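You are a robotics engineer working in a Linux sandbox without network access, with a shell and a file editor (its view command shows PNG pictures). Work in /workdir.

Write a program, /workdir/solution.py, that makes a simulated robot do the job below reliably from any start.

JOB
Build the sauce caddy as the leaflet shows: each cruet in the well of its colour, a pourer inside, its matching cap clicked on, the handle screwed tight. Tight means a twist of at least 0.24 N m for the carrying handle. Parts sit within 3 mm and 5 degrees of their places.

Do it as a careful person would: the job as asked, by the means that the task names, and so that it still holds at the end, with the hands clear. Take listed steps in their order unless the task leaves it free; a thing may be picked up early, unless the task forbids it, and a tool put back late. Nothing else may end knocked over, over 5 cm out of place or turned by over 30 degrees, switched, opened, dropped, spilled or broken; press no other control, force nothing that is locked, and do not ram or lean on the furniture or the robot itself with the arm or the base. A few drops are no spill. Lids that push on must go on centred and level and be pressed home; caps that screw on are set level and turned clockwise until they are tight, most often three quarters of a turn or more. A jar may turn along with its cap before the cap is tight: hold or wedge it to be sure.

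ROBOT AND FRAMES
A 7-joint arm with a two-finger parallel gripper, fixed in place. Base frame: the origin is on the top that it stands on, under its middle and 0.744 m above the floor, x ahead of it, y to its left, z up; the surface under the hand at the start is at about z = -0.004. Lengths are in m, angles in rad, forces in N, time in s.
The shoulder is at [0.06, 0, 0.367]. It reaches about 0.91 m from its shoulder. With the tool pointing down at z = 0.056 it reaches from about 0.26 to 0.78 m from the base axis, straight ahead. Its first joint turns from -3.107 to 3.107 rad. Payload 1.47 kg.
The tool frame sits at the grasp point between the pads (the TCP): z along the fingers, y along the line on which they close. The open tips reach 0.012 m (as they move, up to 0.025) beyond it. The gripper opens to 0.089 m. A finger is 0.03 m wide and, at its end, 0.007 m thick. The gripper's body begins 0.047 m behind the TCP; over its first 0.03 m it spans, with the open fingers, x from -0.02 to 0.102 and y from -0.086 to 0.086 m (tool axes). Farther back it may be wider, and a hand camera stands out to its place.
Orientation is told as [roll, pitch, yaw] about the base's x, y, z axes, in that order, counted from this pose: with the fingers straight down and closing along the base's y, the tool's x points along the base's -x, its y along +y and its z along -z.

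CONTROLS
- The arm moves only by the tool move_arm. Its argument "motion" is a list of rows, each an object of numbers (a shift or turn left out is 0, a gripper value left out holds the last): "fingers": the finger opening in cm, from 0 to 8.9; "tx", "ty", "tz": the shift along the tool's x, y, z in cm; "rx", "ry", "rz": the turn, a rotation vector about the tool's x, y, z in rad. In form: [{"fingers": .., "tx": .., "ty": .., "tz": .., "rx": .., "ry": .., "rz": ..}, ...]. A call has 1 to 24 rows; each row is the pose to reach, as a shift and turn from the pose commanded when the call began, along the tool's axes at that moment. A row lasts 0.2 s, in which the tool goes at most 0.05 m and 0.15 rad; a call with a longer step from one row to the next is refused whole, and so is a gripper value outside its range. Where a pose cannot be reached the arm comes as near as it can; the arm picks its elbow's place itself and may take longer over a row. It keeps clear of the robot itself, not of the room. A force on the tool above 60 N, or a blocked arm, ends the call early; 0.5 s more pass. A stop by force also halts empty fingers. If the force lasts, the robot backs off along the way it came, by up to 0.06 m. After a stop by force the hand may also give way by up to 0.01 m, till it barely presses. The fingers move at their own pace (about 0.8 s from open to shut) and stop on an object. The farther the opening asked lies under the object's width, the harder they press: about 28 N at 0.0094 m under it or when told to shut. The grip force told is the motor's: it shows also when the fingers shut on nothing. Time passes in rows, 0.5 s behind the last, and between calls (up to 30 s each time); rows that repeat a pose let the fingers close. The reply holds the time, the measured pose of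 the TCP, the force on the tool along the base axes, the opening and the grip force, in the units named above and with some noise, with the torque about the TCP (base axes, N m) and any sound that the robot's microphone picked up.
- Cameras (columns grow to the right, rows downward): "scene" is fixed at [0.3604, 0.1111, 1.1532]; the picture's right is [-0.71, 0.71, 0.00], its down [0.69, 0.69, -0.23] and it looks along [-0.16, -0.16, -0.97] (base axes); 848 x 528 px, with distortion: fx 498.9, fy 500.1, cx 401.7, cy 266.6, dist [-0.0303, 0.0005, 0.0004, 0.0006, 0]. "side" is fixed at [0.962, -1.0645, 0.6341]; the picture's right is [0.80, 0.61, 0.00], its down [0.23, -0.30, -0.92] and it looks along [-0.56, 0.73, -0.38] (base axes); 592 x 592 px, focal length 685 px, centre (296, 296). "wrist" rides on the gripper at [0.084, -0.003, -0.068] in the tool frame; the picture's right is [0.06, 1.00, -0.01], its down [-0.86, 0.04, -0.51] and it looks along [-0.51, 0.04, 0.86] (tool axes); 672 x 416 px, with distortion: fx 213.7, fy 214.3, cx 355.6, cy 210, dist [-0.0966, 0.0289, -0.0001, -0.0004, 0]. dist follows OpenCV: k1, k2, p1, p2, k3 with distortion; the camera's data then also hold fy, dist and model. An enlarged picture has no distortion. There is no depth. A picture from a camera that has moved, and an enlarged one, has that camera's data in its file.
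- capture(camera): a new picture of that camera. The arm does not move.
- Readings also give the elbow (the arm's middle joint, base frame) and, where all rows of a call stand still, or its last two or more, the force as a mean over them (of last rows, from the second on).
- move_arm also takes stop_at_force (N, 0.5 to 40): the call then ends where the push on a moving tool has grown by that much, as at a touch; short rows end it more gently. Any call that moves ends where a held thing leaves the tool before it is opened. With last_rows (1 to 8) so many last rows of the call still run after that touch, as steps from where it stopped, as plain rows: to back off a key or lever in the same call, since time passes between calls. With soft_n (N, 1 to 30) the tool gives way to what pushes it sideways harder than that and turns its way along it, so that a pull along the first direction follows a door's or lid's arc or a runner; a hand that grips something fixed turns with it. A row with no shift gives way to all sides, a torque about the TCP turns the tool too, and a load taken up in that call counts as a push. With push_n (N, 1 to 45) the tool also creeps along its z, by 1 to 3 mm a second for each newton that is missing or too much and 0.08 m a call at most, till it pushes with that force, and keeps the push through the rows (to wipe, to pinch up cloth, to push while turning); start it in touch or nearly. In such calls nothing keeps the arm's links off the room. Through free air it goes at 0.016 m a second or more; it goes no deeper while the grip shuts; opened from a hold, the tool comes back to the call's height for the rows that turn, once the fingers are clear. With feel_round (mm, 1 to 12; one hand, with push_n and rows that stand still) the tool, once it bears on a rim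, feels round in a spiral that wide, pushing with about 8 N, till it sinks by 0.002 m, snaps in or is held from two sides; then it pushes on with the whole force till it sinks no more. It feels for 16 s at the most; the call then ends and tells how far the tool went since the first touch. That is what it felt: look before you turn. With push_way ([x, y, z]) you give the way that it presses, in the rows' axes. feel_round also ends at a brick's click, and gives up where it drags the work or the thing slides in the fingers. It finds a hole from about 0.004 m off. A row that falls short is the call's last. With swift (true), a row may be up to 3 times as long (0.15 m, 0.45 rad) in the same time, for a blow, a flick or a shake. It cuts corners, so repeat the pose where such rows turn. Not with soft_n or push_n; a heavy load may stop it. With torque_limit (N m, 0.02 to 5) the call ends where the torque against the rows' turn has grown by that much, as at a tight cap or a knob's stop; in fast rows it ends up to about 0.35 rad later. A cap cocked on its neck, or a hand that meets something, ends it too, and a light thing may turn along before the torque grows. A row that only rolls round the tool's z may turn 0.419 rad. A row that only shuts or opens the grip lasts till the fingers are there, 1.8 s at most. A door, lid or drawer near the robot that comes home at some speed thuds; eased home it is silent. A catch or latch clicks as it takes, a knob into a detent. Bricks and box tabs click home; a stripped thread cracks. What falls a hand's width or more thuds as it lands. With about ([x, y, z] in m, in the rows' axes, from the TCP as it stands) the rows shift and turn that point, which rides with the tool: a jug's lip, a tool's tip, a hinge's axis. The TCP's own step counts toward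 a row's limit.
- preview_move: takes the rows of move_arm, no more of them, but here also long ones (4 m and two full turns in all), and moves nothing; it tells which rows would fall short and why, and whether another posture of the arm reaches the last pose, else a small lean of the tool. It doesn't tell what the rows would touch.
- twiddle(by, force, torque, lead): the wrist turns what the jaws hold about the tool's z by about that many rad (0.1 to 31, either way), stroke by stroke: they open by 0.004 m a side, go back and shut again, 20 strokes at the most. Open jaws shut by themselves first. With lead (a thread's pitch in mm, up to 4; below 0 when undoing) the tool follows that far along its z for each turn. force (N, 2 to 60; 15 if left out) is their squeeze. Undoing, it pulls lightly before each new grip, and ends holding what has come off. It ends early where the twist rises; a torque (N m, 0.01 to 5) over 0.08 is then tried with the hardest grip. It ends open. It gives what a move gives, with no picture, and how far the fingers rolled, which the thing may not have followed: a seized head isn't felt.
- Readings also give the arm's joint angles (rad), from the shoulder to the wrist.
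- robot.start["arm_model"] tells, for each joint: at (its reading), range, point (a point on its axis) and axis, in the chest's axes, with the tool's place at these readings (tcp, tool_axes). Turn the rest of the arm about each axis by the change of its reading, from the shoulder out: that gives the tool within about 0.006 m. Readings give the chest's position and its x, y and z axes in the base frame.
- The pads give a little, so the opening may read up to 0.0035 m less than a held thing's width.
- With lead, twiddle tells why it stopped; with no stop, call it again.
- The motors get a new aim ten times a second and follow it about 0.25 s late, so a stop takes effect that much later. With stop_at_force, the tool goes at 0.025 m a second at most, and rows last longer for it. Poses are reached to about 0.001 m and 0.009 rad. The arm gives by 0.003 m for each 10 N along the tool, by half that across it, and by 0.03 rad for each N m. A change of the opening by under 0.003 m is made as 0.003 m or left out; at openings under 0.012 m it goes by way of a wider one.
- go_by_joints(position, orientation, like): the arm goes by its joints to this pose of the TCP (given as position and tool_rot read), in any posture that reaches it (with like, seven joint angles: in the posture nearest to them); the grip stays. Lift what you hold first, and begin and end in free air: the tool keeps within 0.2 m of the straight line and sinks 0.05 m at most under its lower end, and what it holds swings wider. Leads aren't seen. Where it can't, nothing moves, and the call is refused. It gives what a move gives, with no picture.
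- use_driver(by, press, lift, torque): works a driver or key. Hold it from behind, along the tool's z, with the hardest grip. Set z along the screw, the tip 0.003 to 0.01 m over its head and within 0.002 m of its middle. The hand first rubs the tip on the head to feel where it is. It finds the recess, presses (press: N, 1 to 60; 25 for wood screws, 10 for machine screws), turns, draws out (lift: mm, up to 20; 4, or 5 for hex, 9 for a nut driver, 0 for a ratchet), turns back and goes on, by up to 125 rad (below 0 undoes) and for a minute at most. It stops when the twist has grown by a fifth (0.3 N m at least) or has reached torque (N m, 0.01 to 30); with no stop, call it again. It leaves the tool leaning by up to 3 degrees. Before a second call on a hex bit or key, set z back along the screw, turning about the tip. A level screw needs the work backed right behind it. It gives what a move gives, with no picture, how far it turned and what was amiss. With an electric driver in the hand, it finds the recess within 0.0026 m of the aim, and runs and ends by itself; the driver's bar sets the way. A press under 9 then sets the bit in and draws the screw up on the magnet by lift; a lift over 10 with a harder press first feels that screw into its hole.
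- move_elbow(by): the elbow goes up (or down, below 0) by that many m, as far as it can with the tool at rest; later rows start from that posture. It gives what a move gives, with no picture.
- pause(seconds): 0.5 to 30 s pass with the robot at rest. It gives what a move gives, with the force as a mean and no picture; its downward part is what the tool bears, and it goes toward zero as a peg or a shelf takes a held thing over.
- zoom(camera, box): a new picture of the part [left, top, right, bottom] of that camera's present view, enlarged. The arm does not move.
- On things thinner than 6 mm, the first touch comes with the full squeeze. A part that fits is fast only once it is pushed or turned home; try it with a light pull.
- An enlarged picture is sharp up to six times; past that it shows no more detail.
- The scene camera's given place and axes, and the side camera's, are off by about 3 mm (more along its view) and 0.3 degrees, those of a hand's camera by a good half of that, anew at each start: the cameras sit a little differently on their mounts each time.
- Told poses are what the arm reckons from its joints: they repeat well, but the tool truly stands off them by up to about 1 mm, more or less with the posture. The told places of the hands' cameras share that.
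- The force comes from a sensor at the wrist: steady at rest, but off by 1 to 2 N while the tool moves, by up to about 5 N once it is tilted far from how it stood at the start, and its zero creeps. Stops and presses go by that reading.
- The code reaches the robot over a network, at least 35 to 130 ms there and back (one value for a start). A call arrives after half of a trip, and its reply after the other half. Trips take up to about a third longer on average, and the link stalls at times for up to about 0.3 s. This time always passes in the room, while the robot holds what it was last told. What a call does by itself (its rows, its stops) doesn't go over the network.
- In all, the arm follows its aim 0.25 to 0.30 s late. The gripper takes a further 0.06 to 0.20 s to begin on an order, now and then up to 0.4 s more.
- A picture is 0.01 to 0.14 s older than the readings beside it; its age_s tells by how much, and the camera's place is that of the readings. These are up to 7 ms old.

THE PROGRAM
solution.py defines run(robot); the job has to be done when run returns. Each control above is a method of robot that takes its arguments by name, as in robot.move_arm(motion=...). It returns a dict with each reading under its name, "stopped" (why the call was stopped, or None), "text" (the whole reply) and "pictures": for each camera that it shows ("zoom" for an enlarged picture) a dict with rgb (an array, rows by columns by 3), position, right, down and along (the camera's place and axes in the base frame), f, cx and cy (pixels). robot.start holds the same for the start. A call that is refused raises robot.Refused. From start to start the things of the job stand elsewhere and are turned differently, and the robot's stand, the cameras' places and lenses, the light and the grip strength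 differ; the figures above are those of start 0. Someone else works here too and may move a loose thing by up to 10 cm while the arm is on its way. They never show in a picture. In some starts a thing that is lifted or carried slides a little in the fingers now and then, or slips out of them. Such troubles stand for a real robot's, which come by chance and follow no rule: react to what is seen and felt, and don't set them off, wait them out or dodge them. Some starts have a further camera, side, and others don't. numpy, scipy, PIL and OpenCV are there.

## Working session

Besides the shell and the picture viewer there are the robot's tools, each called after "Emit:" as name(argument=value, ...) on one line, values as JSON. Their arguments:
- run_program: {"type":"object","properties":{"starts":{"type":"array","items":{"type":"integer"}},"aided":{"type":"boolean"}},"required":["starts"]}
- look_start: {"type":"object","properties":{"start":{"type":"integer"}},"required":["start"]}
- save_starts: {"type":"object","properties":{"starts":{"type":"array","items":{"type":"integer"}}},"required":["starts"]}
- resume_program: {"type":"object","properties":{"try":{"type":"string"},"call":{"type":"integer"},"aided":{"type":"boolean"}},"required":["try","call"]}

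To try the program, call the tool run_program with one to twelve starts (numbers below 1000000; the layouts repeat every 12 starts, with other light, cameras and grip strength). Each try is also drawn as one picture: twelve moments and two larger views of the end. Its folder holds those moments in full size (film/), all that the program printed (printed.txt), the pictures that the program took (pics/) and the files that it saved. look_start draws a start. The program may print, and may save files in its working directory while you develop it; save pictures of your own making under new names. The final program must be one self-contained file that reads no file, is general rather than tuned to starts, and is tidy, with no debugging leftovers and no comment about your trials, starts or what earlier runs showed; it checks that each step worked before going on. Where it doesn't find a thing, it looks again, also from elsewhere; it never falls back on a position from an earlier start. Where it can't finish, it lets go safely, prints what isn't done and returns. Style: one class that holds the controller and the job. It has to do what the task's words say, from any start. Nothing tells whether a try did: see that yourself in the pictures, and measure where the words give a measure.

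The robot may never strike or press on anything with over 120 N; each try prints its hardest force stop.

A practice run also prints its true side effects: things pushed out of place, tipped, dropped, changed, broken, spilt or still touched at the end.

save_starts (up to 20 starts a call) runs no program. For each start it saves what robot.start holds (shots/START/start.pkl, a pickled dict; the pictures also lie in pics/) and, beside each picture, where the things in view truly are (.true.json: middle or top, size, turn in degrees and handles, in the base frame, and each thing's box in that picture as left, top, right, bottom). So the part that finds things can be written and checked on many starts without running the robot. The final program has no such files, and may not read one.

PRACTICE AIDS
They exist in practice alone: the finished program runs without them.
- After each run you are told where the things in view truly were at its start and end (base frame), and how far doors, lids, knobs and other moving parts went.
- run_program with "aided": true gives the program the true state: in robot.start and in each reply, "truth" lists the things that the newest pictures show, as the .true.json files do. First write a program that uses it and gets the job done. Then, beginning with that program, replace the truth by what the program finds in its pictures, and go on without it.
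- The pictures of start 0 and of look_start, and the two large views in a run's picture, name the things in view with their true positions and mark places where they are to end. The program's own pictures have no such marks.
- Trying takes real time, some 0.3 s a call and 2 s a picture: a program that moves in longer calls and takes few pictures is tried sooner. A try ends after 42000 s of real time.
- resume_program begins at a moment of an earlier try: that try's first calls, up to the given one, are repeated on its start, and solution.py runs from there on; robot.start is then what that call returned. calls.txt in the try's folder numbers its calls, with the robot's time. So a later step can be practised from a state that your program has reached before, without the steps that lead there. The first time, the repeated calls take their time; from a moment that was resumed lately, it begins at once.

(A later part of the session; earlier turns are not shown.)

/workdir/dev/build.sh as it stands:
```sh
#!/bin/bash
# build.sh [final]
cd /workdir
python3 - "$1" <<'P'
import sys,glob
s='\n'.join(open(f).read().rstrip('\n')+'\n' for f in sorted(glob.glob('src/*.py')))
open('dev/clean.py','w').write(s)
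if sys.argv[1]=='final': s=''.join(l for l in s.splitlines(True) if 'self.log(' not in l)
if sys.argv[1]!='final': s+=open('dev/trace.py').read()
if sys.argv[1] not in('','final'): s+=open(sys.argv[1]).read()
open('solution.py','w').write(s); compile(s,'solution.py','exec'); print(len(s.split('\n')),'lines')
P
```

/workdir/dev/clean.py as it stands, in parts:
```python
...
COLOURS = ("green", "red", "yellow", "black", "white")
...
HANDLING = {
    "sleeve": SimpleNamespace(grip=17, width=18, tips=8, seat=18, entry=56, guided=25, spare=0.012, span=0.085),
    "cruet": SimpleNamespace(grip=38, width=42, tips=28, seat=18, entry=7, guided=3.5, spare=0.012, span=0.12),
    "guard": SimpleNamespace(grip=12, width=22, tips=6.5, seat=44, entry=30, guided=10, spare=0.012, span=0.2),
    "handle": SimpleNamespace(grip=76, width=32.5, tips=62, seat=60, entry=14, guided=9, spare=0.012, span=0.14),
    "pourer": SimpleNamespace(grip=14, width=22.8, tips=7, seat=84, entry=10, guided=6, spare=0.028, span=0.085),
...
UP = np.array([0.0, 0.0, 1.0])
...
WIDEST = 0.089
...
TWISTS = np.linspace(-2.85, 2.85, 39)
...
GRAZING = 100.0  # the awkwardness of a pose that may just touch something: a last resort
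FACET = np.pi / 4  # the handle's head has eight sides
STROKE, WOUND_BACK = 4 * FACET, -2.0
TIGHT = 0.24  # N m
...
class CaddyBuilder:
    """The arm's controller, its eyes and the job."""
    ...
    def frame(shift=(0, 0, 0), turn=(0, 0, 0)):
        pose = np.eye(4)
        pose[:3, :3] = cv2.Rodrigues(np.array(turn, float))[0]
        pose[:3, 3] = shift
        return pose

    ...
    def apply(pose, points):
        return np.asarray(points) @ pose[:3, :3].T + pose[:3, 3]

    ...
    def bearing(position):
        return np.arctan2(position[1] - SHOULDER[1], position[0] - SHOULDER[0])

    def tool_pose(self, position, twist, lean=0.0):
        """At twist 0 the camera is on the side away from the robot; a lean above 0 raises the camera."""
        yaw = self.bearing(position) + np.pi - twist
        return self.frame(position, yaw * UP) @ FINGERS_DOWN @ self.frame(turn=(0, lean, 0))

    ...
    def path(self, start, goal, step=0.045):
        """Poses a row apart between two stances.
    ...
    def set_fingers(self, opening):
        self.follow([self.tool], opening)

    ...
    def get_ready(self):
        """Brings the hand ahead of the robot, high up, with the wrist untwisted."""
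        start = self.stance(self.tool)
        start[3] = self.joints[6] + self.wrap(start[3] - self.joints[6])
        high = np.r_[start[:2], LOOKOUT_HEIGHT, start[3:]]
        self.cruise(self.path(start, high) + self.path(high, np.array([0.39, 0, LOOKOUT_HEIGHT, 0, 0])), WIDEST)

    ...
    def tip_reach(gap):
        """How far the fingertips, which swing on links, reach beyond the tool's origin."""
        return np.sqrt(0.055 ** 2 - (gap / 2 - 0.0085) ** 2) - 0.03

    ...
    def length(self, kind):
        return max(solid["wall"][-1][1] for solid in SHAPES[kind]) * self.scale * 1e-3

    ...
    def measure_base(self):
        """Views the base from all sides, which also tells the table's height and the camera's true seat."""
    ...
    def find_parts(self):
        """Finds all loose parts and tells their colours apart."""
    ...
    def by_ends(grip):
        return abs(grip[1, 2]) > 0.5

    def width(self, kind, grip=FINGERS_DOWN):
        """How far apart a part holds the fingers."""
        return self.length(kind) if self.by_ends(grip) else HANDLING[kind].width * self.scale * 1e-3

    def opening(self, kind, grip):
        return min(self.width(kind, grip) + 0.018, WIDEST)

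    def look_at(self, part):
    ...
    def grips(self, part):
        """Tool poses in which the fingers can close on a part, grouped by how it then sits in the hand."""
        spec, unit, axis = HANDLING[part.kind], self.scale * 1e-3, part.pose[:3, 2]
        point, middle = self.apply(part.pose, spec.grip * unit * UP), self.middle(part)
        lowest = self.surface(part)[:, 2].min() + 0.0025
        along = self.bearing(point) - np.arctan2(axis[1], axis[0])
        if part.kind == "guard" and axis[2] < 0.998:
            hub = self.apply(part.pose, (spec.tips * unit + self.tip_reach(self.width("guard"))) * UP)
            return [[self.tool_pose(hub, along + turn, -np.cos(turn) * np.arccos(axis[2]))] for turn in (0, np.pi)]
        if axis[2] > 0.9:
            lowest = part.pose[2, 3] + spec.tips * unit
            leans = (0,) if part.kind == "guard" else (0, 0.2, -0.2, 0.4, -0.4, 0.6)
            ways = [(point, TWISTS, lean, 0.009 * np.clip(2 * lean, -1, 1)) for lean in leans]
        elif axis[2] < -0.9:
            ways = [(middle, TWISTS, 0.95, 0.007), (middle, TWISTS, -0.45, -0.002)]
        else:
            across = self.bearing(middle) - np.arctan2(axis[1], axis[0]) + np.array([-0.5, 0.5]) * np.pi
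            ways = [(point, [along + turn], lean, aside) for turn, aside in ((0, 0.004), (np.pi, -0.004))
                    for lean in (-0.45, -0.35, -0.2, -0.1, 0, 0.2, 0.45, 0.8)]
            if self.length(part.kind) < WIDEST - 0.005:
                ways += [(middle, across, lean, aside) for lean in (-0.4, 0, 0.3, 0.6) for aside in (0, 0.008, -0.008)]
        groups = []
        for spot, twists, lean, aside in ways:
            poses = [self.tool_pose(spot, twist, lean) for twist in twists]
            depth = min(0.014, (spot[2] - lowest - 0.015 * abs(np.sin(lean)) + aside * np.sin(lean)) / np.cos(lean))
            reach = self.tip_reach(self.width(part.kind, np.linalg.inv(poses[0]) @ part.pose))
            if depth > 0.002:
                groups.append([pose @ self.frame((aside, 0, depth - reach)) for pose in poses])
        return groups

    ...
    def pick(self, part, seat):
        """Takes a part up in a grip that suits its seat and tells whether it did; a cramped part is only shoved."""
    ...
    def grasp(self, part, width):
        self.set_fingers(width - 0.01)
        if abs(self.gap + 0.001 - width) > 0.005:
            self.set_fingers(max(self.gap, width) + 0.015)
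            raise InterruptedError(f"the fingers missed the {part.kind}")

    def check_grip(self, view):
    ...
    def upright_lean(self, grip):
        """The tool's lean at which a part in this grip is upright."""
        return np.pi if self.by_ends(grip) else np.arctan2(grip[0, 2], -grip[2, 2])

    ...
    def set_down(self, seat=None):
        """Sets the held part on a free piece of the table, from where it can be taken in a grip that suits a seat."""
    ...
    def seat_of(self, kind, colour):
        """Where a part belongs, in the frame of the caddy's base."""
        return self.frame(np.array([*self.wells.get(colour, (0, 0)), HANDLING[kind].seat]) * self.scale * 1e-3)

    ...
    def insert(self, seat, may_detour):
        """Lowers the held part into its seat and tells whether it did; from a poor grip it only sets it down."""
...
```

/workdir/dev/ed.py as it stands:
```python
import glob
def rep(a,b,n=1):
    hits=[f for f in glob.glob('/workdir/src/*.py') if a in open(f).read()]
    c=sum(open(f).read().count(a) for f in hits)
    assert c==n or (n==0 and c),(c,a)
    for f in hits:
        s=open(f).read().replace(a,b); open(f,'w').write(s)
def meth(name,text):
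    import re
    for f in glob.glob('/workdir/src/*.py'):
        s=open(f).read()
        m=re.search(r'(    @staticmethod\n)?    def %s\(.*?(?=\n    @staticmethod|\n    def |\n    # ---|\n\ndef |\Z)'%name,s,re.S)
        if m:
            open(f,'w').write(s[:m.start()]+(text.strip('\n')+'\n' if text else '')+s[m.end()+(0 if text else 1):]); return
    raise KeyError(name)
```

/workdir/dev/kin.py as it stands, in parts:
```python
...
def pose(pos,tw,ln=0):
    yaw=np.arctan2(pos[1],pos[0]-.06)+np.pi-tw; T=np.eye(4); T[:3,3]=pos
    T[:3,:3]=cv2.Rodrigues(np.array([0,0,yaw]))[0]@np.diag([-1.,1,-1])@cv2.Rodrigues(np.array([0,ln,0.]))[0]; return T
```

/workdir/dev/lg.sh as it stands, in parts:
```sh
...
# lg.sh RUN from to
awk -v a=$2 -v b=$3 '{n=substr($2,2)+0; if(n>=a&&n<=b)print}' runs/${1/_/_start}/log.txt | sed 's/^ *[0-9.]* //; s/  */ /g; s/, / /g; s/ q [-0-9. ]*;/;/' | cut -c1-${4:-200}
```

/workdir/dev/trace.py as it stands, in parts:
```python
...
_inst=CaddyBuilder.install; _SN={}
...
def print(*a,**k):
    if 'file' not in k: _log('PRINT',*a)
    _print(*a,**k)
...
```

Emit:
run_program(starts=[604804,604809,604800,604801,733334,733335,733336,733337,733338,733339])

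```text
start 604804: the program ran to its end; ended at 966 s after 641 calls; force stops 0; side effects: none; picture: runs/046_start604804/film.png
truly, at the start (base frame, m): round caddy base middle [0.303, -0.292, 0.03], turned -99.0 degrees; steel sleeve middle [0.089, -0.513, 0.005], turned -5.0 degrees; five-ring guard middle [0.397, -0.59, 0.0], turned 6.0 degrees; white cruet middle [0.251, -0.433, 0.031], turned 65.0 degrees; pourer middle [0.207, -0.558, 0.006], turned -147.0 degrees; black cruet middle [0.275, -0.018, 0.031], turned 98.0 degrees; pourer middle [0.155, -0.204, 0.006], turned 141.0 degrees; yellow cruet middle [0.339, 0.081, 0.031], turned -119.0 degrees; pourer middle [0.413, 0.067, 0.006], turned -86.0 degrees; red cruet middle [0.35, -0.13, 0.031], turned 174.0 degrees; pourer middle [0.371, -0.475, 0.006], turned -15.0 degrees; green cruet middle [0.184, -0.056, 0.031], turned -116.0 degrees; pourer middle [0.144, -0.452, 0.006], turned 26.0 degrees; carrying handle middle [-0.028, -0.569, 0.008], turned 156.0 degrees; white cruet cap middle [0.108, -0.366, 0.008], turned -113.0 degrees; black cruet cap middle [0.423, -0.064, 0.008], turned -51.0 degrees
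truly, at the end (base frame, m): round caddy base middle [0.303, -0.292, 0.03], turned -99.0 degrees; steel sleeve middle [0.303, -0.292, 0.023], turned 28.0 degrees; five-ring guard middle [0.309, -0.293, 0.045], turned -99.0 degrees; white cruet middle [0.363, -0.302, 0.049], turned 164.0 degrees; pourer middle [0.329, -0.238, 0.093], turned 13.0 degrees; black cruet middle [0.329, -0.238, 0.049], turned 146.0 degrees; pourer middle [0.313, -0.351, 0.093], turned 171.0 degrees; yellow cruet middle [0.261, -0.25, 0.049], turned 46.0 degrees; pourer middle [0.362, -0.302, 0.093], turned -46.0 degrees; red cruet middle [0.25, -0.319, 0.049], turned -12.0 degrees; pourer middle [0.25, -0.319, 0.093], turned -105.0 degrees; green cruet middle [0.313, -0.351, 0.049], turned -146.0 degrees; pourer middle [0.261, -0.251, 0.093], turned -84.0 degrees; carrying handle middle [0.303, -0.292, 0.1], turned 54.0 degrees; white cruet cap middle [0.363, -0.302, 0.098], turned 173.0 degrees; black cruet cap middle [0.329, -0.238, 0.098], turned 97.0 degrees
The caddy is built.

start 604809: the program ran to its end; ended at 1162 s after 759 calls; force stops 0; side effects: none; picture: runs/046_start604809/film.png
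truly, at the start (base frame, m): round caddy base middle [0.31, 0.123, 0.038], turned -32.0 degrees; steel sleeve middle [0.158, 0.064, 0.012], turned 101.0 degrees; five-ring guard middle [0.534, -0.042, 0.007], turned -32.0 degrees; white cruet middle [0.27, 0.349, 0.039], turned -29.0 degrees; pourer middle [0.497, -0.255, 0.014], turned 154.0 degrees; black cruet middle [0.178, 0.16, 0.039], turned 105.0 degrees; pourer middle [-0.044, 0.376, 0.014], turned -70.0 degrees; yellow cruet middle [0.17, 0.38, 0.039], turned -46.0 degrees; pourer middle [0.4, -0.171, 0.014], turned -14.0 degrees; red cruet middle [0.214, -0.171, 0.039], turned 69.0 degrees; pourer middle [0.161, 0.433, 0.014], turned 152.0 degrees; green cruet middle [0.157, 0.266, 0.039], turned -118.0 degrees; pourer middle [0.437, 0.204, 0.014], turned -41.0 degrees; carrying handle middle [0.23, -0.055, 0.016], turned -31.0 degrees; white cruet cap middle [0.493, -0.172, 0.016], turned -72.0 degrees; black cruet cap middle [0.211, 0.232, 0.016], turned -75.0 degrees
truly, at the end (base frame, m): round caddy base middle [0.311, 0.123, 0.038], turned -32.0 degrees; steel sleeve middle [0.311, 0.124, 0.031], turned -132.0 degrees; five-ring guard middle [0.307, 0.127, 0.054], turned 40.0 degrees; white cruet middle [0.342, 0.175, 0.058], turned -57.0 degrees; pourer middle [0.273, 0.17, 0.103], turned -115.0 degrees; black cruet middle [0.272, 0.17, 0.058], turned -165.0 degrees; yellow cruet middle [0.255, 0.101, 0.058], turned 63.0 degrees; pourer middle [0.316, 0.062, 0.103], turned -74.0 degrees; red cruet middle [0.316, 0.062, 0.058], turned -93.0 degrees; green cruet middle [0.371, 0.109, 0.058], turned 83.0 degrees; pourer middle [0.371, 0.109, 0.103], turned 24.0 degrees; carrying handle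 middle [0.311, 0.123, 0.11], turned -115.0 degrees; white cruet cap middle [0.342, 0.175, 0.107], turned -79.0 degrees; black cruet cap middle [0.272, 0.17, 0.107], turned 121.0 degrees; yellow cruet cap middle [0.255, 0.101, 0.107], turned -100.0 degrees; red cruet cap middle [0.316, 0.062, 0.107], turned -66.0 degrees
Trying again: the handle did not go in.
The caddy is built.

start 604800: the program ran to its end; ended at 1205 s after 843 calls; force stops 0; side effects: none; picture: runs/046_start604800/film.png
truly, at the start (base frame, m): round caddy base middle [0.284, 0.102, 0.036], turned -37.0 degrees; steel sleeve middle [0.2, -0.094, 0.01], turned 53.0 degrees; five-ring guard middle [0.554, -0.08, 0.005], turned -34.0 degrees; white cruet middle [0.433, 0.156, 0.037], turned -173.0 degrees; pourer middle [0.457, -0.282, 0.012], turned 0.0 degrees; black cruet middle [0.194, 0.233, 0.037], turned 27.0 degrees; pourer middle [0.339, -0.179, 0.012], turned 40.0 degrees; yellow cruet middle [0.366, -0.124, 0.037], turned -26.0 degrees; pourer middle [0.144, 0.356, 0.012], turned -15.0 degrees; red cruet middle [0.186, 0.404, 0.037], turned 67.0 degrees; pourer middle [0.238, 0.312, 0.012], turned -26.0 degrees; green cruet middle [0.077, 0.302, 0.037], turned 16.0 degrees; pourer middle [0.207, -0.292, 0.012], turned 141.0 degrees; carrying handle middle [0.408, -0.049, 0.014], turned 32.0 degrees; white cruet cap middle [0.416, -0.19, 0.014], turned -23.0 degrees; black cruet cap middle [0.077, 0.4, 0.014], turned -94.0 degrees
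truly, at the end (base frame, m): round caddy base middle [0.284, 0.101, 0.036], turned -38.0 degrees; steel sleeve middle [0.284, 0.101, 0.03], turned 14.0 degrees; five-ring guard middle [0.289, 0.099, 0.052], turned -110.0 degrees; white cruet middle [0.323, 0.151, 0.057], turned -99.0 degrees; pourer middle [0.323, 0.151, 0.103], turned -46.0 degrees; black cruet middle [0.248, 0.154, 0.057], turned 102.0 degrees; pourer middle [0.282, 0.039, 0.103], turned -65.0 degrees; yellow cruet middle [0.224, 0.085, 0.057], turned -123.0 degrees; red cruet middle [0.282, 0.039, 0.057], turned -161.0 degrees; pourer middle [0.344, 0.079, 0.103], turned 137.0 degrees; green cruet middle [0.344, 0.08, 0.057], turned -47.0 degrees; pourer middle [0.248, 0.154, 0.103], turned -168.0 degrees; carrying handle middle [0.284, 0.101, 0.11], turned -165.0 degrees; white cruet cap middle [0.323, 0.151, 0.107], turned -3.0 degrees; black cruet cap middle [0.248, 0.154, 0.107], turned 15.0 degrees; yellow cruet cap middle [0.224, 0.085, 0.107], turned 82.0 degrees
The caddy is built.

start 604801: the program ran to its end; ended at 1149 s after 747 calls; force stops 0; side effects: none; picture: runs/046_start604801/film.png
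truly, at the start (base frame, m): round caddy base middle [0.363, 0.091, 0.032], turned -50.0 degrees; steel sleeve middle [0.495, -0.138, 0.007], turned -134.0 degrees; five-ring guard middle [0.621, -0.059, 0.001], turned -60.0 degrees; white cruet middle [0.321, 0.263, 0.034], turned 177.0 degrees; pourer middle [0.56, 0.109, 0.008], turned -112.0 degrees; black cruet middle [0.245, 0.322, 0.034], turned -141.0 degrees; pourer middle [0.389, -0.217, 0.008], turned 71.0 degrees; yellow cruet middle [0.041, 0.329, 0.034], turned -116.0 degrees; pourer middle [0.162, 0.481, 0.008], turned 76.0 degrees; red cruet middle [0.248, -0.118, 0.034], turned 139.0 degrees; pourer middle [0.128, 0.388, 0.008], turned 47.0 degrees; green cruet middle [0.234, 0.189, 0.034], turned -74.0 degrees; pourer middle [0.385, 0.261, 0.008], turned -135.0 degrees; carrying handle middle [0.523, -0.345, 0.01], turned 122.0 degrees; white cruet cap middle [0.456, 0.208, 0.01], turned 5.0 degrees; black cruet cap middle [0.32, -0.1, 0.01], turned -34.0 degrees
truly, at the end (base frame, m): round caddy base middle [0.363, 0.091, 0.032], turned -50.0 degrees; steel sleeve middle [0.364, 0.091, 0.026], turned 31.0 degrees; five-ring guard middle [0.358, 0.091, 0.049], turned 94.0 degrees; white cruet middle [0.412, 0.132, 0.053], turned 126.0 degrees; pourer middle [0.349, 0.031, 0.099], turned -116.0 degrees; black cruet middle [0.34, 0.15, 0.053], turned -136.0 degrees; pourer middle [0.3, 0.088, 0.099], turned -114.0 degrees; yellow cruet middle [0.3, 0.088, 0.053], turned 34.0 degrees; red cruet middle [0.349, 0.031, 0.053], turned 14.0 degrees; pourer middle [0.34, 0.15, 0.099], turned -159.0 degrees; green cruet middle [0.417, 0.058, 0.053], turned 145.0 degrees; pourer middle [0.417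, 0.058, 0.099], turned 53.0 degrees; carrying handle middle [0.363, 0.091, 0.106], turned 146.0 degrees; white cruet cap middle [0.412, 0.132, 0.103], turned -27.0 degrees; black cruet cap middle [0.34, 0.15, 0.103], turned -88.0 degrees; yellow cruet cap middle [0.3, 0.088, 0.103], turned -177.0 degrees
The caddy is built.

start 733334: the program ran to its end; ended at 1042 s after 684 calls; force stops 0; side effects: none; picture: runs/046_start733334/film.png
truly, at the start (base frame, m): round caddy base middle [0.311, -0.114, 0.036], turned -99.0 degrees; steel sleeve middle [0.435, -0.227, 0.012], turned -29.0 degrees; five-ring guard middle [0.472, -0.394, 0.007], turned -62.0 degrees; white cruet middle [0.328, 0.039, 0.037], turned -116.0 degrees; pourer middle [0.135, -0.48, 0.013], turned -58.0 degrees; black cruet middle [0.399, 0.235, 0.037], turned 7.0 degrees; pourer middle [0.349, 0.101, 0.013], turned -21.0 degrees; yellow cruet middle [0.425, 0.03, 0.037], turned 143.0 degrees; pourer middle [0.236, -0.453, 0.013], turned 144.0 degrees; red cruet middle [0.417, 0.094, 0.037], turned -34.0 degrees; pourer middle [0.195, -0.26, 0.013], turned -170.0 degrees; green cruet middle [0.227, 0.01, 0.037], turned -36.0 degrees; pourer middle [0.25, 0.196, 0.013], turned 74.0 degrees; carrying handle middle [0.25, -0.396, 0.015], turned -30.0 degrees; white cruet cap middle [0.008, -0.341, 0.015], turned -89.0 degrees; black cruet cap middle [0.111, -0.247, 0.015], turned 134.0 degrees
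truly, at the end (base frame, m): round caddy base middle [0.312, -0.113, 0.036], turned -98.0 degrees; steel sleeve middle [0.311, -0.113, 0.03], turned 97.0 degrees; five-ring guard middle [0.307, -0.116, 0.05], turned 118.0 degrees; white cruet middle [0.369, -0.121, 0.054], turned 0.0 degrees; pourer middle [0.369, -0.121, 0.096], turned -43.0 degrees; black cruet middle [0.338, -0.061, 0.054], turned 106.0 degrees; yellow cruet middle [0.272, -0.072, 0.054], turned 179.0 degrees; pourer middle [0.338, -0.061, 0.096], turned -92.0 degrees; red cruet middle [0.26, -0.139, 0.054], turned 52.0 degrees; pourer middle [0.322, -0.171, 0.096], turned 135.0 degrees; green cruet middle [0.321, -0.171, 0.054], turned -123.0 degrees; pourer middle [0.272, -0.073, 0.096], turned 117.0 degrees; carrying handle middle [0.312, -0.113, 0.103], turned -69.0 degrees; white cruet cap middle [0.369, -0.121, 0.1], turned -63.0 degrees; black cruet cap middle [0.338, -0.061, 0.1], turned -92.0 degrees; yellow cruet cap middle [0.272, -0.072, 0.1], turned 28.0 degrees
The caddy is built.

start 733335: the program ran to its end; ended at 1005 s after 712 calls; force stops 0; side effects: none; picture: runs/046_start733335/film.png
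truly, at the start (base frame, m): round caddy base middle [0.279, -0.288, 0.039], turned -84.0 degrees; steel sleeve middle [0.37, -0.455, 0.013], turned 180.0 degrees; five-ring guard middle [0.325, -0.575, 0.008], turned -18.0 degrees; white cruet middle [0.277, 0.015, 0.04], turned -112.0 degrees; pourer middle [0.097, -0.485, 0.015], turned -22.0 degrees; black cruet middle [0.223, -0.105, 0.04], turned -93.0 degrees; pourer middle [0.149, -0.682, 0.015], turned 55.0 degrees; yellow cruet middle [0.397, -0.189, 0.04], turned -25.0 degrees; pourer middle [0.144, -0.377, 0.015], turned -78.0 degrees; red cruet middle [0.153, -0.166, 0.04], turned 153.0 degrees; pourer middle [0.299, -0.069, 0.015], turned -109.0 degrees; green cruet middle [0.443, -0.07, 0.04], turned 15.0 degrees; pourer middle [0.116, -0.255, 0.015], turned 156.0 degrees; carrying handle middle [0.405, -0.358, 0.016], turned -114.0 degrees; white cruet cap middle [0.297, 0.123, 0.017], turned 179.0 degrees; black cruet cap middle [0.141, -0.564, 0.017], turned 141.0 degrees
truly, at the end (base frame, m): round caddy base middle [0.279, -0.288, 0.039], turned -84.0 degrees; steel sleeve middle [0.279, -0.288, 0.032], turned -100.0 degrees; five-ring guard middle [0.282, -0.294, 0.055], turned -157.0 degrees; white cruet middle [0.341, -0.283, 0.059], turned -57.0 degrees; pourer middle [0.292, -0.227, 0.105], turned 44.0 degrees; black cruet middle [0.292, -0.227, 0.059], turned -1.0 degrees; pourer middle [0.342, -0.282, 0.105], turned 6.0 degrees; yellow cruet middle [0.226, -0.258, 0.059], turned 66.0 degrees; pourer middle [0.304, -0.345, 0.105], turned -64.0 degrees; red cruet middle [0.233, -0.33, 0.059], turned 66.0 degrees; pourer middle [0.226, -0.258, 0.105], turned 82.0 degrees; green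 cruet middle [0.304, -0.345, 0.059], turned -167.0 degrees; pourer middle [0.233, -0.33, 0.105], turned 118.0 degrees; carrying handle middle [0.279, -0.288, 0.111], turned 78.0 degrees; white cruet cap middle [0.341, -0.283, 0.109], turned 106.0 degrees; black cruet cap middle [0.292, -0.227, 0.109], turned -59.0 degrees
The caddy is built.

start 733336: the program ran to its end; ended at 985 s after 669 calls; force stops 0; side effects: none; picture: runs/046_start733336/film.png
truly, at the start (base frame, m): round caddy base middle [0.303, -0.292, 0.03], turned -99.0 degrees; steel sleeve middle [0.089, -0.513, 0.005], turned -5.0 degrees; five-ring guard middle [0.397, -0.59, 0.0], turned 6.0 degrees; white cruet middle [0.251, -0.433, 0.031], turned 65.0 degrees; pourer middle [0.207, -0.558, 0.006], turned -147.0 degrees; black cruet middle [0.275, -0.018, 0.031], turned 98.0 degrees; pourer middle [0.155, -0.204, 0.006], turned 141.0 degrees; yellow cruet middle [0.339, 0.081, 0.031], turned -119.0 degrees; pourer middle [0.413, 0.067, 0.006], turned -86.0 degrees; red cruet middle [0.35, -0.13, 0.031], turned 174.0 degrees; pourer middle [0.371, -0.475, 0.006], turned -15.0 degrees; green cruet middle [0.184, -0.056, 0.031], turned -116.0 degrees; pourer middle [0.144, -0.452, 0.006], turned 26.0 degrees; carrying handle middle [-0.028, -0.569, 0.008], turned 156.0 degrees; white cruet cap middle [0.108, -0.366, 0.008], turned -113.0 degrees; black cruet cap middle [0.423, -0.064, 0.008], turned -51.0 degrees
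truly, at the end (base frame, m): round caddy base middle [0.302, -0.292, 0.03], turned -100.0 degrees; steel sleeve middle [0.302, -0.292, 0.023], turned 37.0 degrees; five-ring guard middle [0.308, -0.293, 0.045], turned -100.0 degrees; white cruet middle [0.361, -0.301, 0.049], turned -9.0 degrees; pourer middle [0.33, -0.238, 0.093], turned 34.0 degrees; black cruet middle [0.33, -0.238, 0.049], turned 146.0 degrees; pourer middle [0.312, -0.352, 0.093], turned 171.0 degrees; yellow cruet middle [0.26, -0.248, 0.049], turned -102.0 degrees; pourer middle [0.36, -0.301, 0.093], turned -55.0 degrees; red cruet middle [0.247, -0.319, 0.049], turned -42.0 degrees; pourer middle [0.248, -0.318, 0.093], turned -101.0 degrees; green cruet middle [0.312, -0.352, 0.049], turned -147.0 degrees; pourer middle [0.26, -0.248, 0.093], turned -87.0 degrees; carrying handle middle [0.302, -0.292, 0.1], turned 64.0 degrees; white cruet cap middle [0.361, -0.301, 0.098], turned 164.0 degrees; black cruet cap middle [0.33, -0.238, 0.098], turned 54.0 degrees
The caddy is built.

start 733337: the program ran to its end; ended at 1215 s after 785 calls; force stops 0; side effects: none; picture: runs/046_start733337/film.png
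truly, at the start (base frame, m): round caddy base middle [0.29, -0.291, 0.027], turned -87.0 degrees; steel sleeve middle [0.153, -0.375, 0.004], turned 67.0 degrees; five-ring guard middle [0.321, -0.539, -0.001], turned -124.0 degrees; white cruet middle [0.155, -0.292, 0.028], turned -148.0 degrees; pourer middle [0.186, -0.508, 0.005], turned -75.0 degrees; black cruet middle [0.363, 0.145, 0.028], turned 145.0 degrees; pourer middle [0.375, 0.006, 0.005], turned 158.0 degrees; yellow cruet middle [0.426, -0.031, 0.028], turned -126.0 degrees; pourer middle [0.526, 0.124, 0.005], turned -167.0 degrees; red cruet middle [0.378, -0.147, 0.028], turned -89.0 degrees; pourer middle [0.044, -0.472, 0.005], turned 178.0 degrees; green cruet middle [0.516, -0.015, 0.028], turned 5.0 degrees; pourer middle [0.124, -0.514, 0.005], turned -95.0 degrees; carrying handle middle [0.248, -0.417, 0.006], turned 178.0 degrees; white cruet cap middle [0.054, -0.163, 0.007], turned 28.0 degrees; black cruet cap middle [0.427, -0.31, 0.007], turned 23.0 degrees
truly, at the end (base frame, m): round caddy base middle [0.289, -0.291, 0.027], turned -94.0 degrees; steel sleeve middle [0.289, -0.291, 0.021], turned 74.0 degrees; five-ring guard middle [0.285, -0.294, 0.041], turned 122.0 degrees; white cruet middle [0.344, -0.295, 0.045], turned 87.0 degrees; pourer middle [0.303, -0.346, 0.086], turned -136.0 degrees; black cruet middle [0.31, -0.24, 0.045], turned -100.0 degrees; pourer middle [0.31, -0.239, 0.086], turned 30.0 degrees; yellow cruet middle [0.246, -0.257, 0.045], turned 144.0 degrees; pourer middle [0.344, -0.295, 0.086], turned 148.0 degrees; red cruet middle [0.242, -0.321, 0.045], turned 74.0 degrees; pourer middle [0.246, -0.256, 0.086], turned 171.0 degrees;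 green cruet middle [0.303, -0.346, 0.045], turned -135.0 degrees; pourer middle [0.242, -0.322, 0.086], turned 48.0 degrees; carrying handle middle [0.289, -0.291, 0.092], turned -77.0 degrees; white cruet cap middle [0.344, -0.295, 0.089], turned -38.0 degrees; black cruet cap middle [0.31, -0.24, 0.089], turned 20.0 degrees
Trying again: the cruet is not where it was.
Trying again: the cruet slipped out of the fingers.
The caddy is built.

start 733338: the program ran to its end; ended at 1151 s after 750 calls; force stops 0; side effects: none; picture: runs/046_start733338/film.png
truly, at the start (base frame, m): round caddy base middle [0.305, -0.252, 0.03], turned -104.0 degrees; steel sleeve middle [0.39, -0.388, 0.006], turned -179.0 degrees; five-ring guard middle [0.391, -0.528, 0.001], turned 27.0 degrees; white cruet middle [0.32, -0.074, 0.032], turned -45.0 degrees; pourer middle [0.138, -0.23, 0.007], turned -56.0 degrees; black cruet middle [0.404, 0.182, 0.032], turned 98.0 degrees; pourer middle [0.459, -0.279, 0.007], turned -100.0 degrees; yellow cruet middle [0.321, -0.005, 0.032], turned 96.0 degrees; pourer middle [0.234, 0.126, 0.007], turned 84.0 degrees; red cruet middle [0.426, -0.192, 0.032], turned -161.0 degrees; pourer middle [0.086, -0.466, 0.007], turned 122.0 degrees; green cruet middle [0.391, 0.009, 0.032], turned -80.0 degrees; pourer middle [0.328, -0.389, 0.007], turned 110.0 degrees; carrying handle middle [0.039, -0.583, 0.009], turned 105.0 degrees; white cruet cap middle [0.454, -0.021, 0.009], turned 98.0 degrees; black cruet cap middle [0.433, -0.406, 0.009], turned -65.0 degrees
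truly, at the end (base frame, m): round caddy base middle [0.306, -0.253, 0.03], turned -103.0 degrees; steel sleeve middle [0.306, -0.254, 0.024], turned 15.0 degrees; five-ring guard middle [0.309, -0.249, 0.046], turned -31.0 degrees; white cruet middle [0.364, -0.267, 0.05], turned -146.0 degrees; pourer middle [0.268, -0.208, 0.094], turned 110.0 degrees; black cruet middle [0.336, -0.201, 0.05], turned 25.0 degrees; pourer middle [0.251, -0.275, 0.094], turned -103.0 degrees; yellow cruet middle [0.268, -0.209, 0.05], turned -42.0 degrees; pourer middle [0.364, -0.267, 0.094], turned 49.0 degrees; red cruet middle [0.25, -0.275, 0.05], turned -179.0 degrees; pourer middle [0.335, -0.201, 0.094], turned -135.0 degrees; green cruet middle [0.31, -0.312, 0.05], turned 160.0 degrees; pourer middle [0.311, -0.312, 0.094], turned 112.0 degrees; carrying handle middle [0.306, -0.253, 0.1], turned 92.0 degrees; white cruet cap middle [0.364, -0.267, 0.098], turned 144.0 degrees; black cruet cap middle [0.336, -0.201, 0.098], turned 158.0 degrees
Trying again: the handle is not where it was.
The caddy is built.

start 733339: the program ran to its end; ended at 707 s after 461 calls; force stops 0; side effects: none; picture: runs/046_start733339/film.png
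truly, at the start (base frame, m): round caddy base middle [0.296, -0.285, 0.034], turned -104.0 degrees; steel sleeve middle [0.419, -0.132, 0.01], turned 139.0 degrees; five-ring guard middle [0.391, -0.565, 0.005], turned -89.0 degrees; white cruet middle [0.423, -0.35, 0.035], turned 112.0 degrees; pourer middle [0.211, -0.487, 0.011], turned -75.0 degrees; black cruet middle [0.102, -0.235, 0.035], turned -5.0 degrees; pourer middle [0.169, -0.305, 0.011], turned -140.0 degrees; yellow cruet middle [0.367, 0.143, 0.035], turned -112.0 degrees; pourer middle [0.253, -0.165, 0.011], turned -12.0 degrees; red cruet middle [0.4, 0.017, 0.035], turned -118.0 degrees; pourer middle [0.277, -0.111, 0.011], turned -25.0 degrees; green cruet middle [0.203, -0.037, 0.035], turned -51.0 degrees; pourer middle [0.13, -0.484, 0.011], turned -57.0 degrees; carrying handle middle [0.053, -0.433, 0.013], turned 172.0 degrees; white cruet cap middle [0.135, -0.587, 0.013], turned 4.0 degrees; black cruet cap middle [0.256, -0.529, 0.013], turned 105.0 degrees
truly, at the end (base frame, m): round caddy base middle [0.296, -0.285, 0.034], turned -104.0 degrees; steel sleeve middle [0.296, -0.285, 0.028], turned -118.0 degrees; five-ring guard middle [0.299, -0.281, 0.049], turned -32.0 degrees; white cruet middle [0.353, -0.3, 0.053], turned 56.0 degrees; pourer middle [0.211, -0.487, 0.011], turned -75.0 degrees; black cruet middle [0.326, -0.236, 0.053], turned -96.0 degrees; pourer middle [0.169, -0.305, 0.011], turned -140.0 degrees; yellow cruet middle [0.259, -0.24, 0.053], turned -119.0 degrees; pourer middle [0.253, -0.165, 0.011], turned -12.0 degrees; red cruet middle [0.241, -0.306, 0.053], turned 137.0 degrees; pourer middle [0.277, -0.111, 0.011], turned -25.0 degrees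; green cruet middle [0.3, -0.344, 0.053], turned -117.0 degrees; pourer middle [0.13, -0.484, 0.011], turned -57.0 degrees; carrying handle middle [0.099, -0.436, 0.042], turned 27.0 degrees; white cruet cap middle [0.135, -0.587, 0.013], turned 4.0 degrees; black cruet cap middle [0.256, -0.529, 0.013], turned 105.0 degrees
Trying again: the cruet is not where it was.
Trying again: the handle slipped out of the fingers.
Trying again: the fingers missed the handle.
Trying again: the fingers missed the handle.
Trying again: the fingers missed the handle.
Trying again: the fingers missed the handle.
Trying again: the fingers missed the handle.
Trying again: the fingers missed the handle.
Trying again: the fingers missed the handle.
Trying again: the fingers missed the handle.
Trying again: the fingers missed the handle.
Trying again: the fingers missed the handle.
Trying again: the fingers missed the handle.
Trying again: the fingers missed the handle.
Trying again: the fingers missed the handle.
Trying again: the fingers missed the handle.
Trying again: the fingers missed the handle.
Stopped: the handle could not be put in. Not done: the handle, green pourer, red pourer, yellow pourer, black pourer, white pourer, green cap, red cap, yellow cap, black cap, white cap
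```

```bash
cd /workdir && awk '/> install handle/{p=1} p{print; n++} n>105{exit}' runs/046_start733339/log.txt | sed 's/ q [-0-9. ]*;//' | cut -c1-230
```

```text
 400.4 #269 > install handle None
 400.4 #269  > pick handle/None@[8.5, -427.0, 10.8] ax[0.99, -0.14, 0.04] P[0.0, 0.0, 0.06, 0.0, 3.142]
 400.4 #270   POSE P[0.088, -0.438, 0.025, -1.37, 0.0] cost 28.0901 28.0901
 400.4 #271   . m5  P[0.198, -0.358, 0.143, -1.631, -0.005] g50.3 F [0.1, -0.2, -0.1] Mz 0.01  
 404.4 #272   . m5  P[0.087, -0.438, 0.127, -1.376, 0.0] g50.3 F [-0.3, -0.2, -0.2] Mz -0.01  
 405.9 #273   confirm view81 handle 0.73 shown 1.00 d [-0.8, 0.1, 0.2] yaw -0.000
 405.9 #274   . m3 {'stop_at_force': 6} P[0.088, -0.438, 0.069, -1.364, 0.0] g50.3 F [0.1, 0.0, 0.1] Mz -0.01  
 408.9 #275   confirm view82 handle 0.72 shown 1.00 d [0.9, -0.0, 0.2] yaw 0.002
 408.9 #276   . m5 {'stop_at_force': 6} P[0.088, -0.438, 0.026, -1.374, 0.005] g50.3 F [0.0, 0.0, 0.0] Mz -0.01  
 411.3 #277   . m1  P[0.088, -0.438, 0.026, -1.374, 0.009] g34.0 F [-0.2, 0.0, -0.3] Mz -0.01  
 412.5 #278   . m3  P[0.088, -0.438, 0.046, -1.375, 0.009] g34.0 F [0.0, 0.1, -1.0] Mz -0.02  
 413.7 #279   . m3  P[0.088, -0.438, 0.086, -1.375, 0.009] g34.0 F [-0.1, -0.2, -0.7] Mz -0.02  
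 415.0 #280   GRIP view83 handle 0.762 [0.249, 0.5915, -0.0017] 0.0003
 415.0 #280  < pick True
 415.0 #280  > insert P[0.0, 0.0, 0.06, 0.0, 3.142] True
 415.0 #280   POSE None cost inf None
 415.0 #280   > set_down P[0.0, 0.0, 0.06, 0.0, 3.142]
 415.0 #281    POSE P[0.368, -0.021, 0.025, 1.551, 0.002] cost 6.5834 6.5834
 415.0 #282    . m2  P[0.088, -0.438, 0.145, -1.376, 0.009] g22.4 F [-0.2, 0.0, -0.2] Mz 0.00 STOP stopped in row 2: the held thing left the tool; the commanded pose is now the measured one
 427.8 #282  PRINT Trying again: the handle slipped out of the fingers.
 427.8 #282  > back_off
 427.8 #283   . m4  P[0.088, -0.438, 0.215, -1.377, 0.009] g22.4 F [-0.4, -0.1, 0.1] Mz -0.01  
 429.2 #283  > search handle/None@[53.1, -433.3, -3.3]
 429.2 #284   . m9  P[0.076, -0.449, 0.24, -2.405, -0.002] g88.4 F [-0.3, 0.1, 0.0] Mz -0.01  
 431.6 #286   . m14  P[0.077, -0.45, 0.24, -0.793, -0.002] g88.4 F [-0.2, 0.2, -0.3] Mz -0.01  
 435.0 #288   . m14  P[0.077, -0.45, 0.24, 0.8, -0.0] g88.4 F [-0.1, -0.1, 0.0] Mz 0.00  
 438.5 #290   . m14  P[0.077, -0.45, 0.239, 2.402, -0.0] g88.4 F [-0.2, 0.0, 0.1] Mz 0.00  
 441.9 #291   sightings handle 0.73/720[99, -436]t180y-51
 441.9 #291   > inspect handle/None@[53.1, -433.3, -3.3] [0.0986, -0.4359, 0.042]
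 441.9 #292    POSE P[0.099, -0.436, 0.142, 2.4, 0.0] cost 1.5404 1.5404
 441.9 #293    . m3  P[0.098, -0.435, 0.142, 2.399, -0.004] g88.4 F [-0.1, -0.1, 0.2] Mz -0.01  
 452.2 #295    POSE P[0.099, -0.436, 0.142, 0.3, 0.0] cost 1.4354 1.4354
 452.2 #296    . m18  P[0.098, -0.436, 0.142, 0.297, 0.002] g88.4 F [-0.2, -0.1, 0.0] Mz -0.01  
 456.6 #298    POSE P[0.099, -0.436, 0.142, -0.6, 0.0] cost 1.4568 1.4568
 456.6 #299    . m8  P[0.1, -0.437, 0.142, -0.599, -0.001] g88.4 F [-0.2, 0.2, 0.2] Mz -0.01  
 459.1 #301    POSE P[0.099, -0.436, 0.142, -2.25, 0.0] cost 1.5329 1.5329
 459.1 #302    . m1  P[0.099, -0.436, 0.142, -0.596, -0.002] g88.4 F [-0.3, 0.1, 0.1] Mz 0.00  
 460.1 #303    . m14  P[0.099, -0.435, 0.142, -2.251, -0.005] g88.4 F [-0.2, -0.1, 0.1] Mz -0.02  
 463.4 #304    . go_by_joints  P[0.098, -0.435, 0.141, -2.252, -0.003] g88.4 F [-0.3, 0.1, 0.0] Mz -0.01  
 464.7 #305    sightings handle 0.68/1499[99, -436]t180y166
 464.7 #305    fit view88 handle  0.18 shown 0.99 d [-0.5, 0.9, 0.0] rot [-0.0, -0.0, -0.005]
 464.7 #305    fit view89 handle  0.08 shown 0.96 d [-3.3, 2.0, -0.0] rot [-0.0, -0.0, -0.01]
 464.7 #305    fit view90 handle  0.13 shown 0.93 d [-2.2, 3.4, -0.0] rot [-0.0, -0.0, 0.014]
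 464.7 #305    fit view91 handle  0.11 shown 0.94 d [1.2, -2.0, 0.0] rot [-0.0, -0.0, 0.01]
 464.7 #305    fit view88 handle  0.09 shown 1.00 d [3.2, 3.6, -0.0] rot [0.0, -0.0, -0.002]
 464.7 #305    fit view89 handle  0.18 shown 1.00 d [0.0, -0.0, 0.0] rot [0.0, -0.0, -0.003]
 464.7 #305    fit view90 handle  0.09 shown 1.00 d [-4.0, 0.3, 0.0] rot [0.0, -0.0, 0.019]
 464.7 #305    fit view91 handle  0.09 shown 1.00 d [0.1, 2.5, 0.0] rot [0.0, 0.0, 0.0]
 464.7 #305    fit view88 handle  0.08 shown 1.00 d [1.0, 1.5, 0.0] rot [-0.0, -0.0, 0.001]
 464.7 #305    fit view89 handle  0.08 shown 1.00 d [1.6, -0.8, 0.0] rot [0.0, 0.0, 0.002]
 464.7 #305    fit view90 handle  0.17 shown 1.00 d [-0.1, 0.1, 0.0] rot [-0.0, -0.0, -0.002]
 464.7 #305    fit view91 handle  0.09 shown 1.00 d [2.6, -0.5, 0.0] rot [0.0, 0.0, 0.013]
 464.7 #305    fit view88 handle  0.09 shown 1.00 d [2.1, -0.6, 0.0] rot [-0.0, 0.0, 0.002]
 464.7 #305    fit view89 handle  0.08 shown 1.00 d [2.7, 1.3, 0.0] rot [0.0, -0.0, -0.003]
 464.7 #305    fit view90 handle  0.09 shown 1.00 d [-1.9, -2.2, 0.0] rot [0.0, -0.0, 0.001]
 464.7 #305    fit view91 handle  0.17 shown 1.00 d [1.3, 1.9, 0.0] rot [-0.0, 0.0, -0.002]
 464.7 #305    fit view88 handle  0.14 shown 1.00 d [1.4, 3.3, 0.0] rot [0.0, 0.0, -0.002]
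 464.7 #305    fit view89 handle  0.10 shown 0.90 d [2.9, 1.9, 0.0] rot [0.0, 0.0, -0.002]
 464.7 #305    fit view90 handle  0.11 shown 0.93 d [-2.5, 3.3, -0.0] rot [-0.0, -0.0, -0.013]
 464.7 #305    fit view91 handle  0.08 shown 0.98 d [2.9, 2.3, 0.0] rot [-0.0, -0.0, 0.002]
 464.7 #305    fit view88 handle  0.08 shown 1.00 d [1.9, -0.5, 0.0] rot [-0.0, 0.0, -0.003]
 464.7 #305    fit view89 handle  0.14 shown 1.00 d [2.6, -0.9, -0.0] rot [-0.0, 0.0, 0.012]
 464.7 #305    fit view90 handle  0.07 shown 1.00 d [1.5, 0.7, -0.0] rot [-0.0, 0.0, 0.005]
 464.7 #305    fit view91 handle  0.10 shown 1.00 d [1.9, -3.3, -0.0] rot [0.0, -0.0, -0.01]
 464.7 #305    fit view88 handle  0.08 shown 1.00 d [-2.6, 3.5, 0.0] rot [-0.0, -0.0, 0.014]
 464.7 #305    fit view89 handle  0.05 shown 1.00 d [-1.4, 0.3, 0.0] rot [-0.0, -0.0, -0.01]
 464.7 #305    fit view90 handle  0.12 shown 1.00 d [-0.2, -3.4, 0.0] rot [0.0, 0.0, -0.016]
 464.7 #305    fit view91 handle  0.06 shown 1.00 d [1.0, -1.2, 0.0] rot [0.0, 0.0, 0.007]
 464.7 #305    fit view88 handle  0.07 shown 1.00 d [-2.4, 3.5, -0.0] rot [-0.0, 0.0, 0.013]
 464.7 #305    fit view89 handle  0.11 shown 1.00 d [2.1, 0.9, 0.0] rot [0.0, -0.0, 0.015]
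 464.7 #305    fit view90 handle  0.07 shown 1.00 d [1.0, -0.1, -0.0] rot [-0.0, 0.0, 0.022]
 464.7 #305    fit view91 handle  0.13 shown 1.00 d [-1.4, 2.5, -0.0] rot [0.0, -0.0, 0.007]
 464.7 #305   < inspect True
 464.7 #305  > pick handle/None@[99.1, -435.7, 87.3] ax[-0.0, 0.0, -1.0] P[0.0, 0.0, 0.06, 0.0, 3.142]
 464.7 #306   POSE P[0.1, -0.438, 0.052, -0.298, -0.45] cost 31.4155 31.4155
 464.7 #307   . m1  P[0.098, -0.435, 0.141, -2.252, -0.002] g88.4 F [-0.3, 0.1, 0.0] Mz -0.01  
 471.1 #308   . m21  P[0.116, -0.479, 0.143, -0.272, -0.445] g50.3 F [0.1, 0.0, 0.4] Mz 0.00  
 475.9 #309   confirm view92 handle 0.66 shown 1.00 d [0.1, -0.3, -0.1] yaw 0.000
 475.9 #310   . m2 {'stop_at_force': 6} P[0.113, -0.467, 0.118, -0.276, -0.454] g50.3 F [-0.1, 0.2, 0.3] Mz -0.01  
 477.7 #311   confirm view93 handle 0.71 shown 1.00 d [-0.6, 0.3, 0.2] yaw 0.000
 477.7 #312   . m8 {'stop_at_force': 6} P[0.1, -0.439, 0.052, -0.299, -0.452] g50.3 F [-0.1, 0.1, 0.4] Mz 0.00  
 481.2 #313   . m1  P[0.1, -0.439, 0.052, -0.299, -0.452] g22.4 F [-0.1, 0.1, 0.4] Mz -0.01  
 482.4 #314   . m1  P[0.1, -0.439, 0.052, -0.299, -0.452] g47.6 F [-0.1, 0.1, 0.3] Mz -0.01  
 483.6 #314  PRINT Trying again: the fingers missed the handle.
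 483.6 #314  > back_off
 483.6 #315   . m4  P[0.099, -0.438, 0.122, -0.301, -0.449] g47.6 F [-0.1, 0.4, 0.0] Mz 0.00  
 485.0 #315  > pick handle/None@[98.6, -435.7, 87.5] ax[-0.0, 0.0, -1.0] P[0.0, 0.0, 0.06, 0.0, 3.142]
 485.0 #316   POSE P[0.1, -0.434, 0.052, -2.396, -0.45] cost 31.5204 31.5204
 485.0 #317   . m1  P[0.1, -0.437, 0.146, -0.3, -0.449] g47.6 F [0.0, 0.4, 0.2] Mz 0.00  
 486.1 #318   . m12  P[0.112, -0.421, 0.146, -1.257, -0.002] g50.3 F [-0.2, 0.0, 0.2] Mz -0.01  
 489.0 #319   . m13  P[0.127, -0.399, 0.146, -2.323, -0.452] g50.3 F [-0.1, 0.2, -0.3] Mz 0.01  
 492.2 #320   confirm view94 handle 0.66 shown 1.00 d [0.4, 0.2, -0.2] yaw 0.000
 492.2 #321   . m2 {'stop_at_force': 6} P[0.12, -0.408, 0.119, -2.344, -0.45] g50.3 F [-0.1, 0.4, 0.4] Mz 0.02  
 494.1 #322   confirm view95 handle 0.70 shown 1.00 d [-0.8, -0.1, -0.7] yaw 0.000
 494.1 #323   . m8 {'stop_at_force': 6} P[0.101, -0.433, 0.052, -2.393, -0.449] g50.3 F [-0.1, 0.5, 0.2] Mz 0.02  
 498.6 #324   . m1  P[0.101, -0.432, 0.052, -2.395, -0.449] g22.4 F [0.1, 0.3, 0.1] Mz 0.00  
 499.7 #325   . m1  P[0.101, -0.432, 0.052, -2.395, -0.449] g47.6 F [0.0, 0.3, 0.1] Mz 0.01  
 500.9 #325  PRINT Trying again: the fingers missed the handle.
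 500.9 #325  > back_off
 500.9 #326   . m4  P[0.1, -0.432, 0.122, -2.399, -0.45] g47.6 F [0.0, 0.3, 0.3] Mz 0.01  
 502.3 #326  > pick handle/None@[98.2, -435.6, 86.6] ax[-0.0, 0.0, -1.0] P[0.0, 0.0, 0.06, 0.0, 3.142]
 502.3 #327   POSE P[0.101, -0.437, 0.052, -1.045, -0.45] cost 31.6813 31.6813
 502.3 #328   . m1  P[0.1, -0.432, 0.145, -2.397, -0.448] g47.6 F [0.2, 0.4, -0.1] Mz -0.01  
 503.3 #329   . m19  P[0.14, -0.456, 0.146, -0.958, -0.45] g50.3 F [-0.1, 0.3, 0.1] Mz 0.01  
 508.5 #330   confirm view96 handle 0.63 shown 1.00 d [-0.2, 0.1, 0.5] yaw 0.000
 508.5 #331   . m2 {'stop_at_force': 6} P[0.129, -0.45, 0.118, -0.99, -0.45] g50.3 F [-0.2, 0.3, 0.4] Mz 0.02  
```

```bash
cd /workdir && python3 - <<'P'
import sys; sys.path.insert(0,'dev')
from ed import *
rep('''        """How far apart a part holds the fingers."""
        return self.length(kind) if self.by_ends(grip) else HANDLING[kind].width * self.scale * 1e-3
''','''        """How far apart a part holds the fingers."""
        unit = self.scale * 1e-3
        if kind == "handle" and self.apply(np.linalg.inv(grip), 0.012 * UP)[2] < 57 * unit:
            return SHAFT * unit
        return self.length(kind) if self.by_ends(grip) else HANDLING[kind].width * unit
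''')
rep('''FACET = np.pi / 4  # the handle's head has eight sides
''','''SHAFT = 16.0  # mm across; a handle that stands on its head is taken there
FACET = np.pi / 4  # the handle's head has eight sides
''')
rep('''            ways = [(middle, TWISTS, 0.95, 0.007), (middle, TWISTS, -0.45, -0.002)]
''','''            ways = [(middle, TWISTS, 0.95, 0.007)] + [(middle, TWISTS, -0.45, -0.002)] * (part.kind != "handle")
''')
rep('''            if self.length(part.kind) < WIDEST - 0.005:''','''            if part.kind != "handle" and self.length(part.kind) < WIDEST - 0.005:''')
rep('''            self.set_fingers(max(self.gap, width) + 0.015)
''','''            self.set_fingers(max(self.gap, width) + 0.015)
            part.lost = part.seat is None
''')
P
cat > dev/t_head.py <<'P'

def _run(robot):
    b=CaddyBuilder(robot); b.get_ready(); b.measure_base(); b.find_parts()
    for c in COLOURS: _inst(b,'cruet',c)
    h=[p for p in b.parts if p.kind=='handle'][0]; seat=b.seat_of('handle',None)
    def grips(p):
        mid=b.apply(p.pose,.035*UP); along=b.bearing(mid)-np.arctan2(p.pose[1,2],p.pose[0,2])
        P=[b.tool_pose(mid,along+t,-.45)@b.frame((0,0,.006-b.tip_reach(.016))) for t in (0,np.pi)]
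        return [[min(P,key=lambda q:b.upright_lean(np.linalg.inv(q)@p.pose))]]
    b.grips=grips; b.setting_lean=lambda p,g:(b.upright_lean(g)+np.pi,np.pi); b.shove=lambda *a:False
    b.pick(h,seat); b.set_down()
    del b.grips,b.setting_lean,b.shove
    def aim(seat): raise KeyError('got to the seat')
    b.aim=aim
    try: _inst(b,'handle',None)
    except KeyError as e: print(e)
P
dev/build.sh dev/t_head.py; awk '/> install handle/{p=1} /did not go in/{print; exit} p&&/SHORT|FELT|GRIP|feel|confirm/{print}' runs/046_start604809/log.txt | sed 's/ q [-0-9. ]*;//' | cut -c1-330 | tail -12
```

```text
1816 lines
 452.2 #284    GRIP view74 handle 0.6321 [0.1959, 0.4062, 0.1772] 0.0035
 484.0 #308   confirm view79 handle 0.66 shown 1.00 d [0.3, 0.2, 0.2] yaw -0.001
 487.1 #310   confirm view80 handle 0.61 shown 1.00 d [-0.2, -0.1, -0.1] yaw 0.001
 493.0 #315   GRIP view81 handle 0.6896 [0.3078, -0.1667, -0.0773] 0.0024
 509.3 #325   confirm view82 base 0.30 shown 0.26 d [-6.3, -0.2, 0.7] yaw 0.107
 509.3 #326   GRIP view83 handle 0.7833 [-0.9752, 3.2235, 0.9813] -0.0428
 515.3 #329   SHORT handle [-0.9002, -0.7781, 17.3681]
 516.4 #330   SHORT handle [-0.5002, -0.9781, 17.2681]
 516.4 #330   > feel_in P[0.314, 0.112, 0.153, -1.394, 1.038] False
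 516.4 #331    . m3 {'push_n': 10, 'feel_round': 4, 'push_way': [-0.8608816879335182, -0.0015264132745104741, 0.508802898422613]} P[0.314, 0.112, 0.168, -1.385, 1.042] g34.7 F [-2.0, -0.2, 9.0] Mz 0.12  the tool went since the first touch: [0.0005, 0.001, -0.0016]
 533.6 #331   FELT handle [0.8998, 0.1219, 15.4681]
 533.6 #331  PRINT Trying again: the handle did not go in.
```

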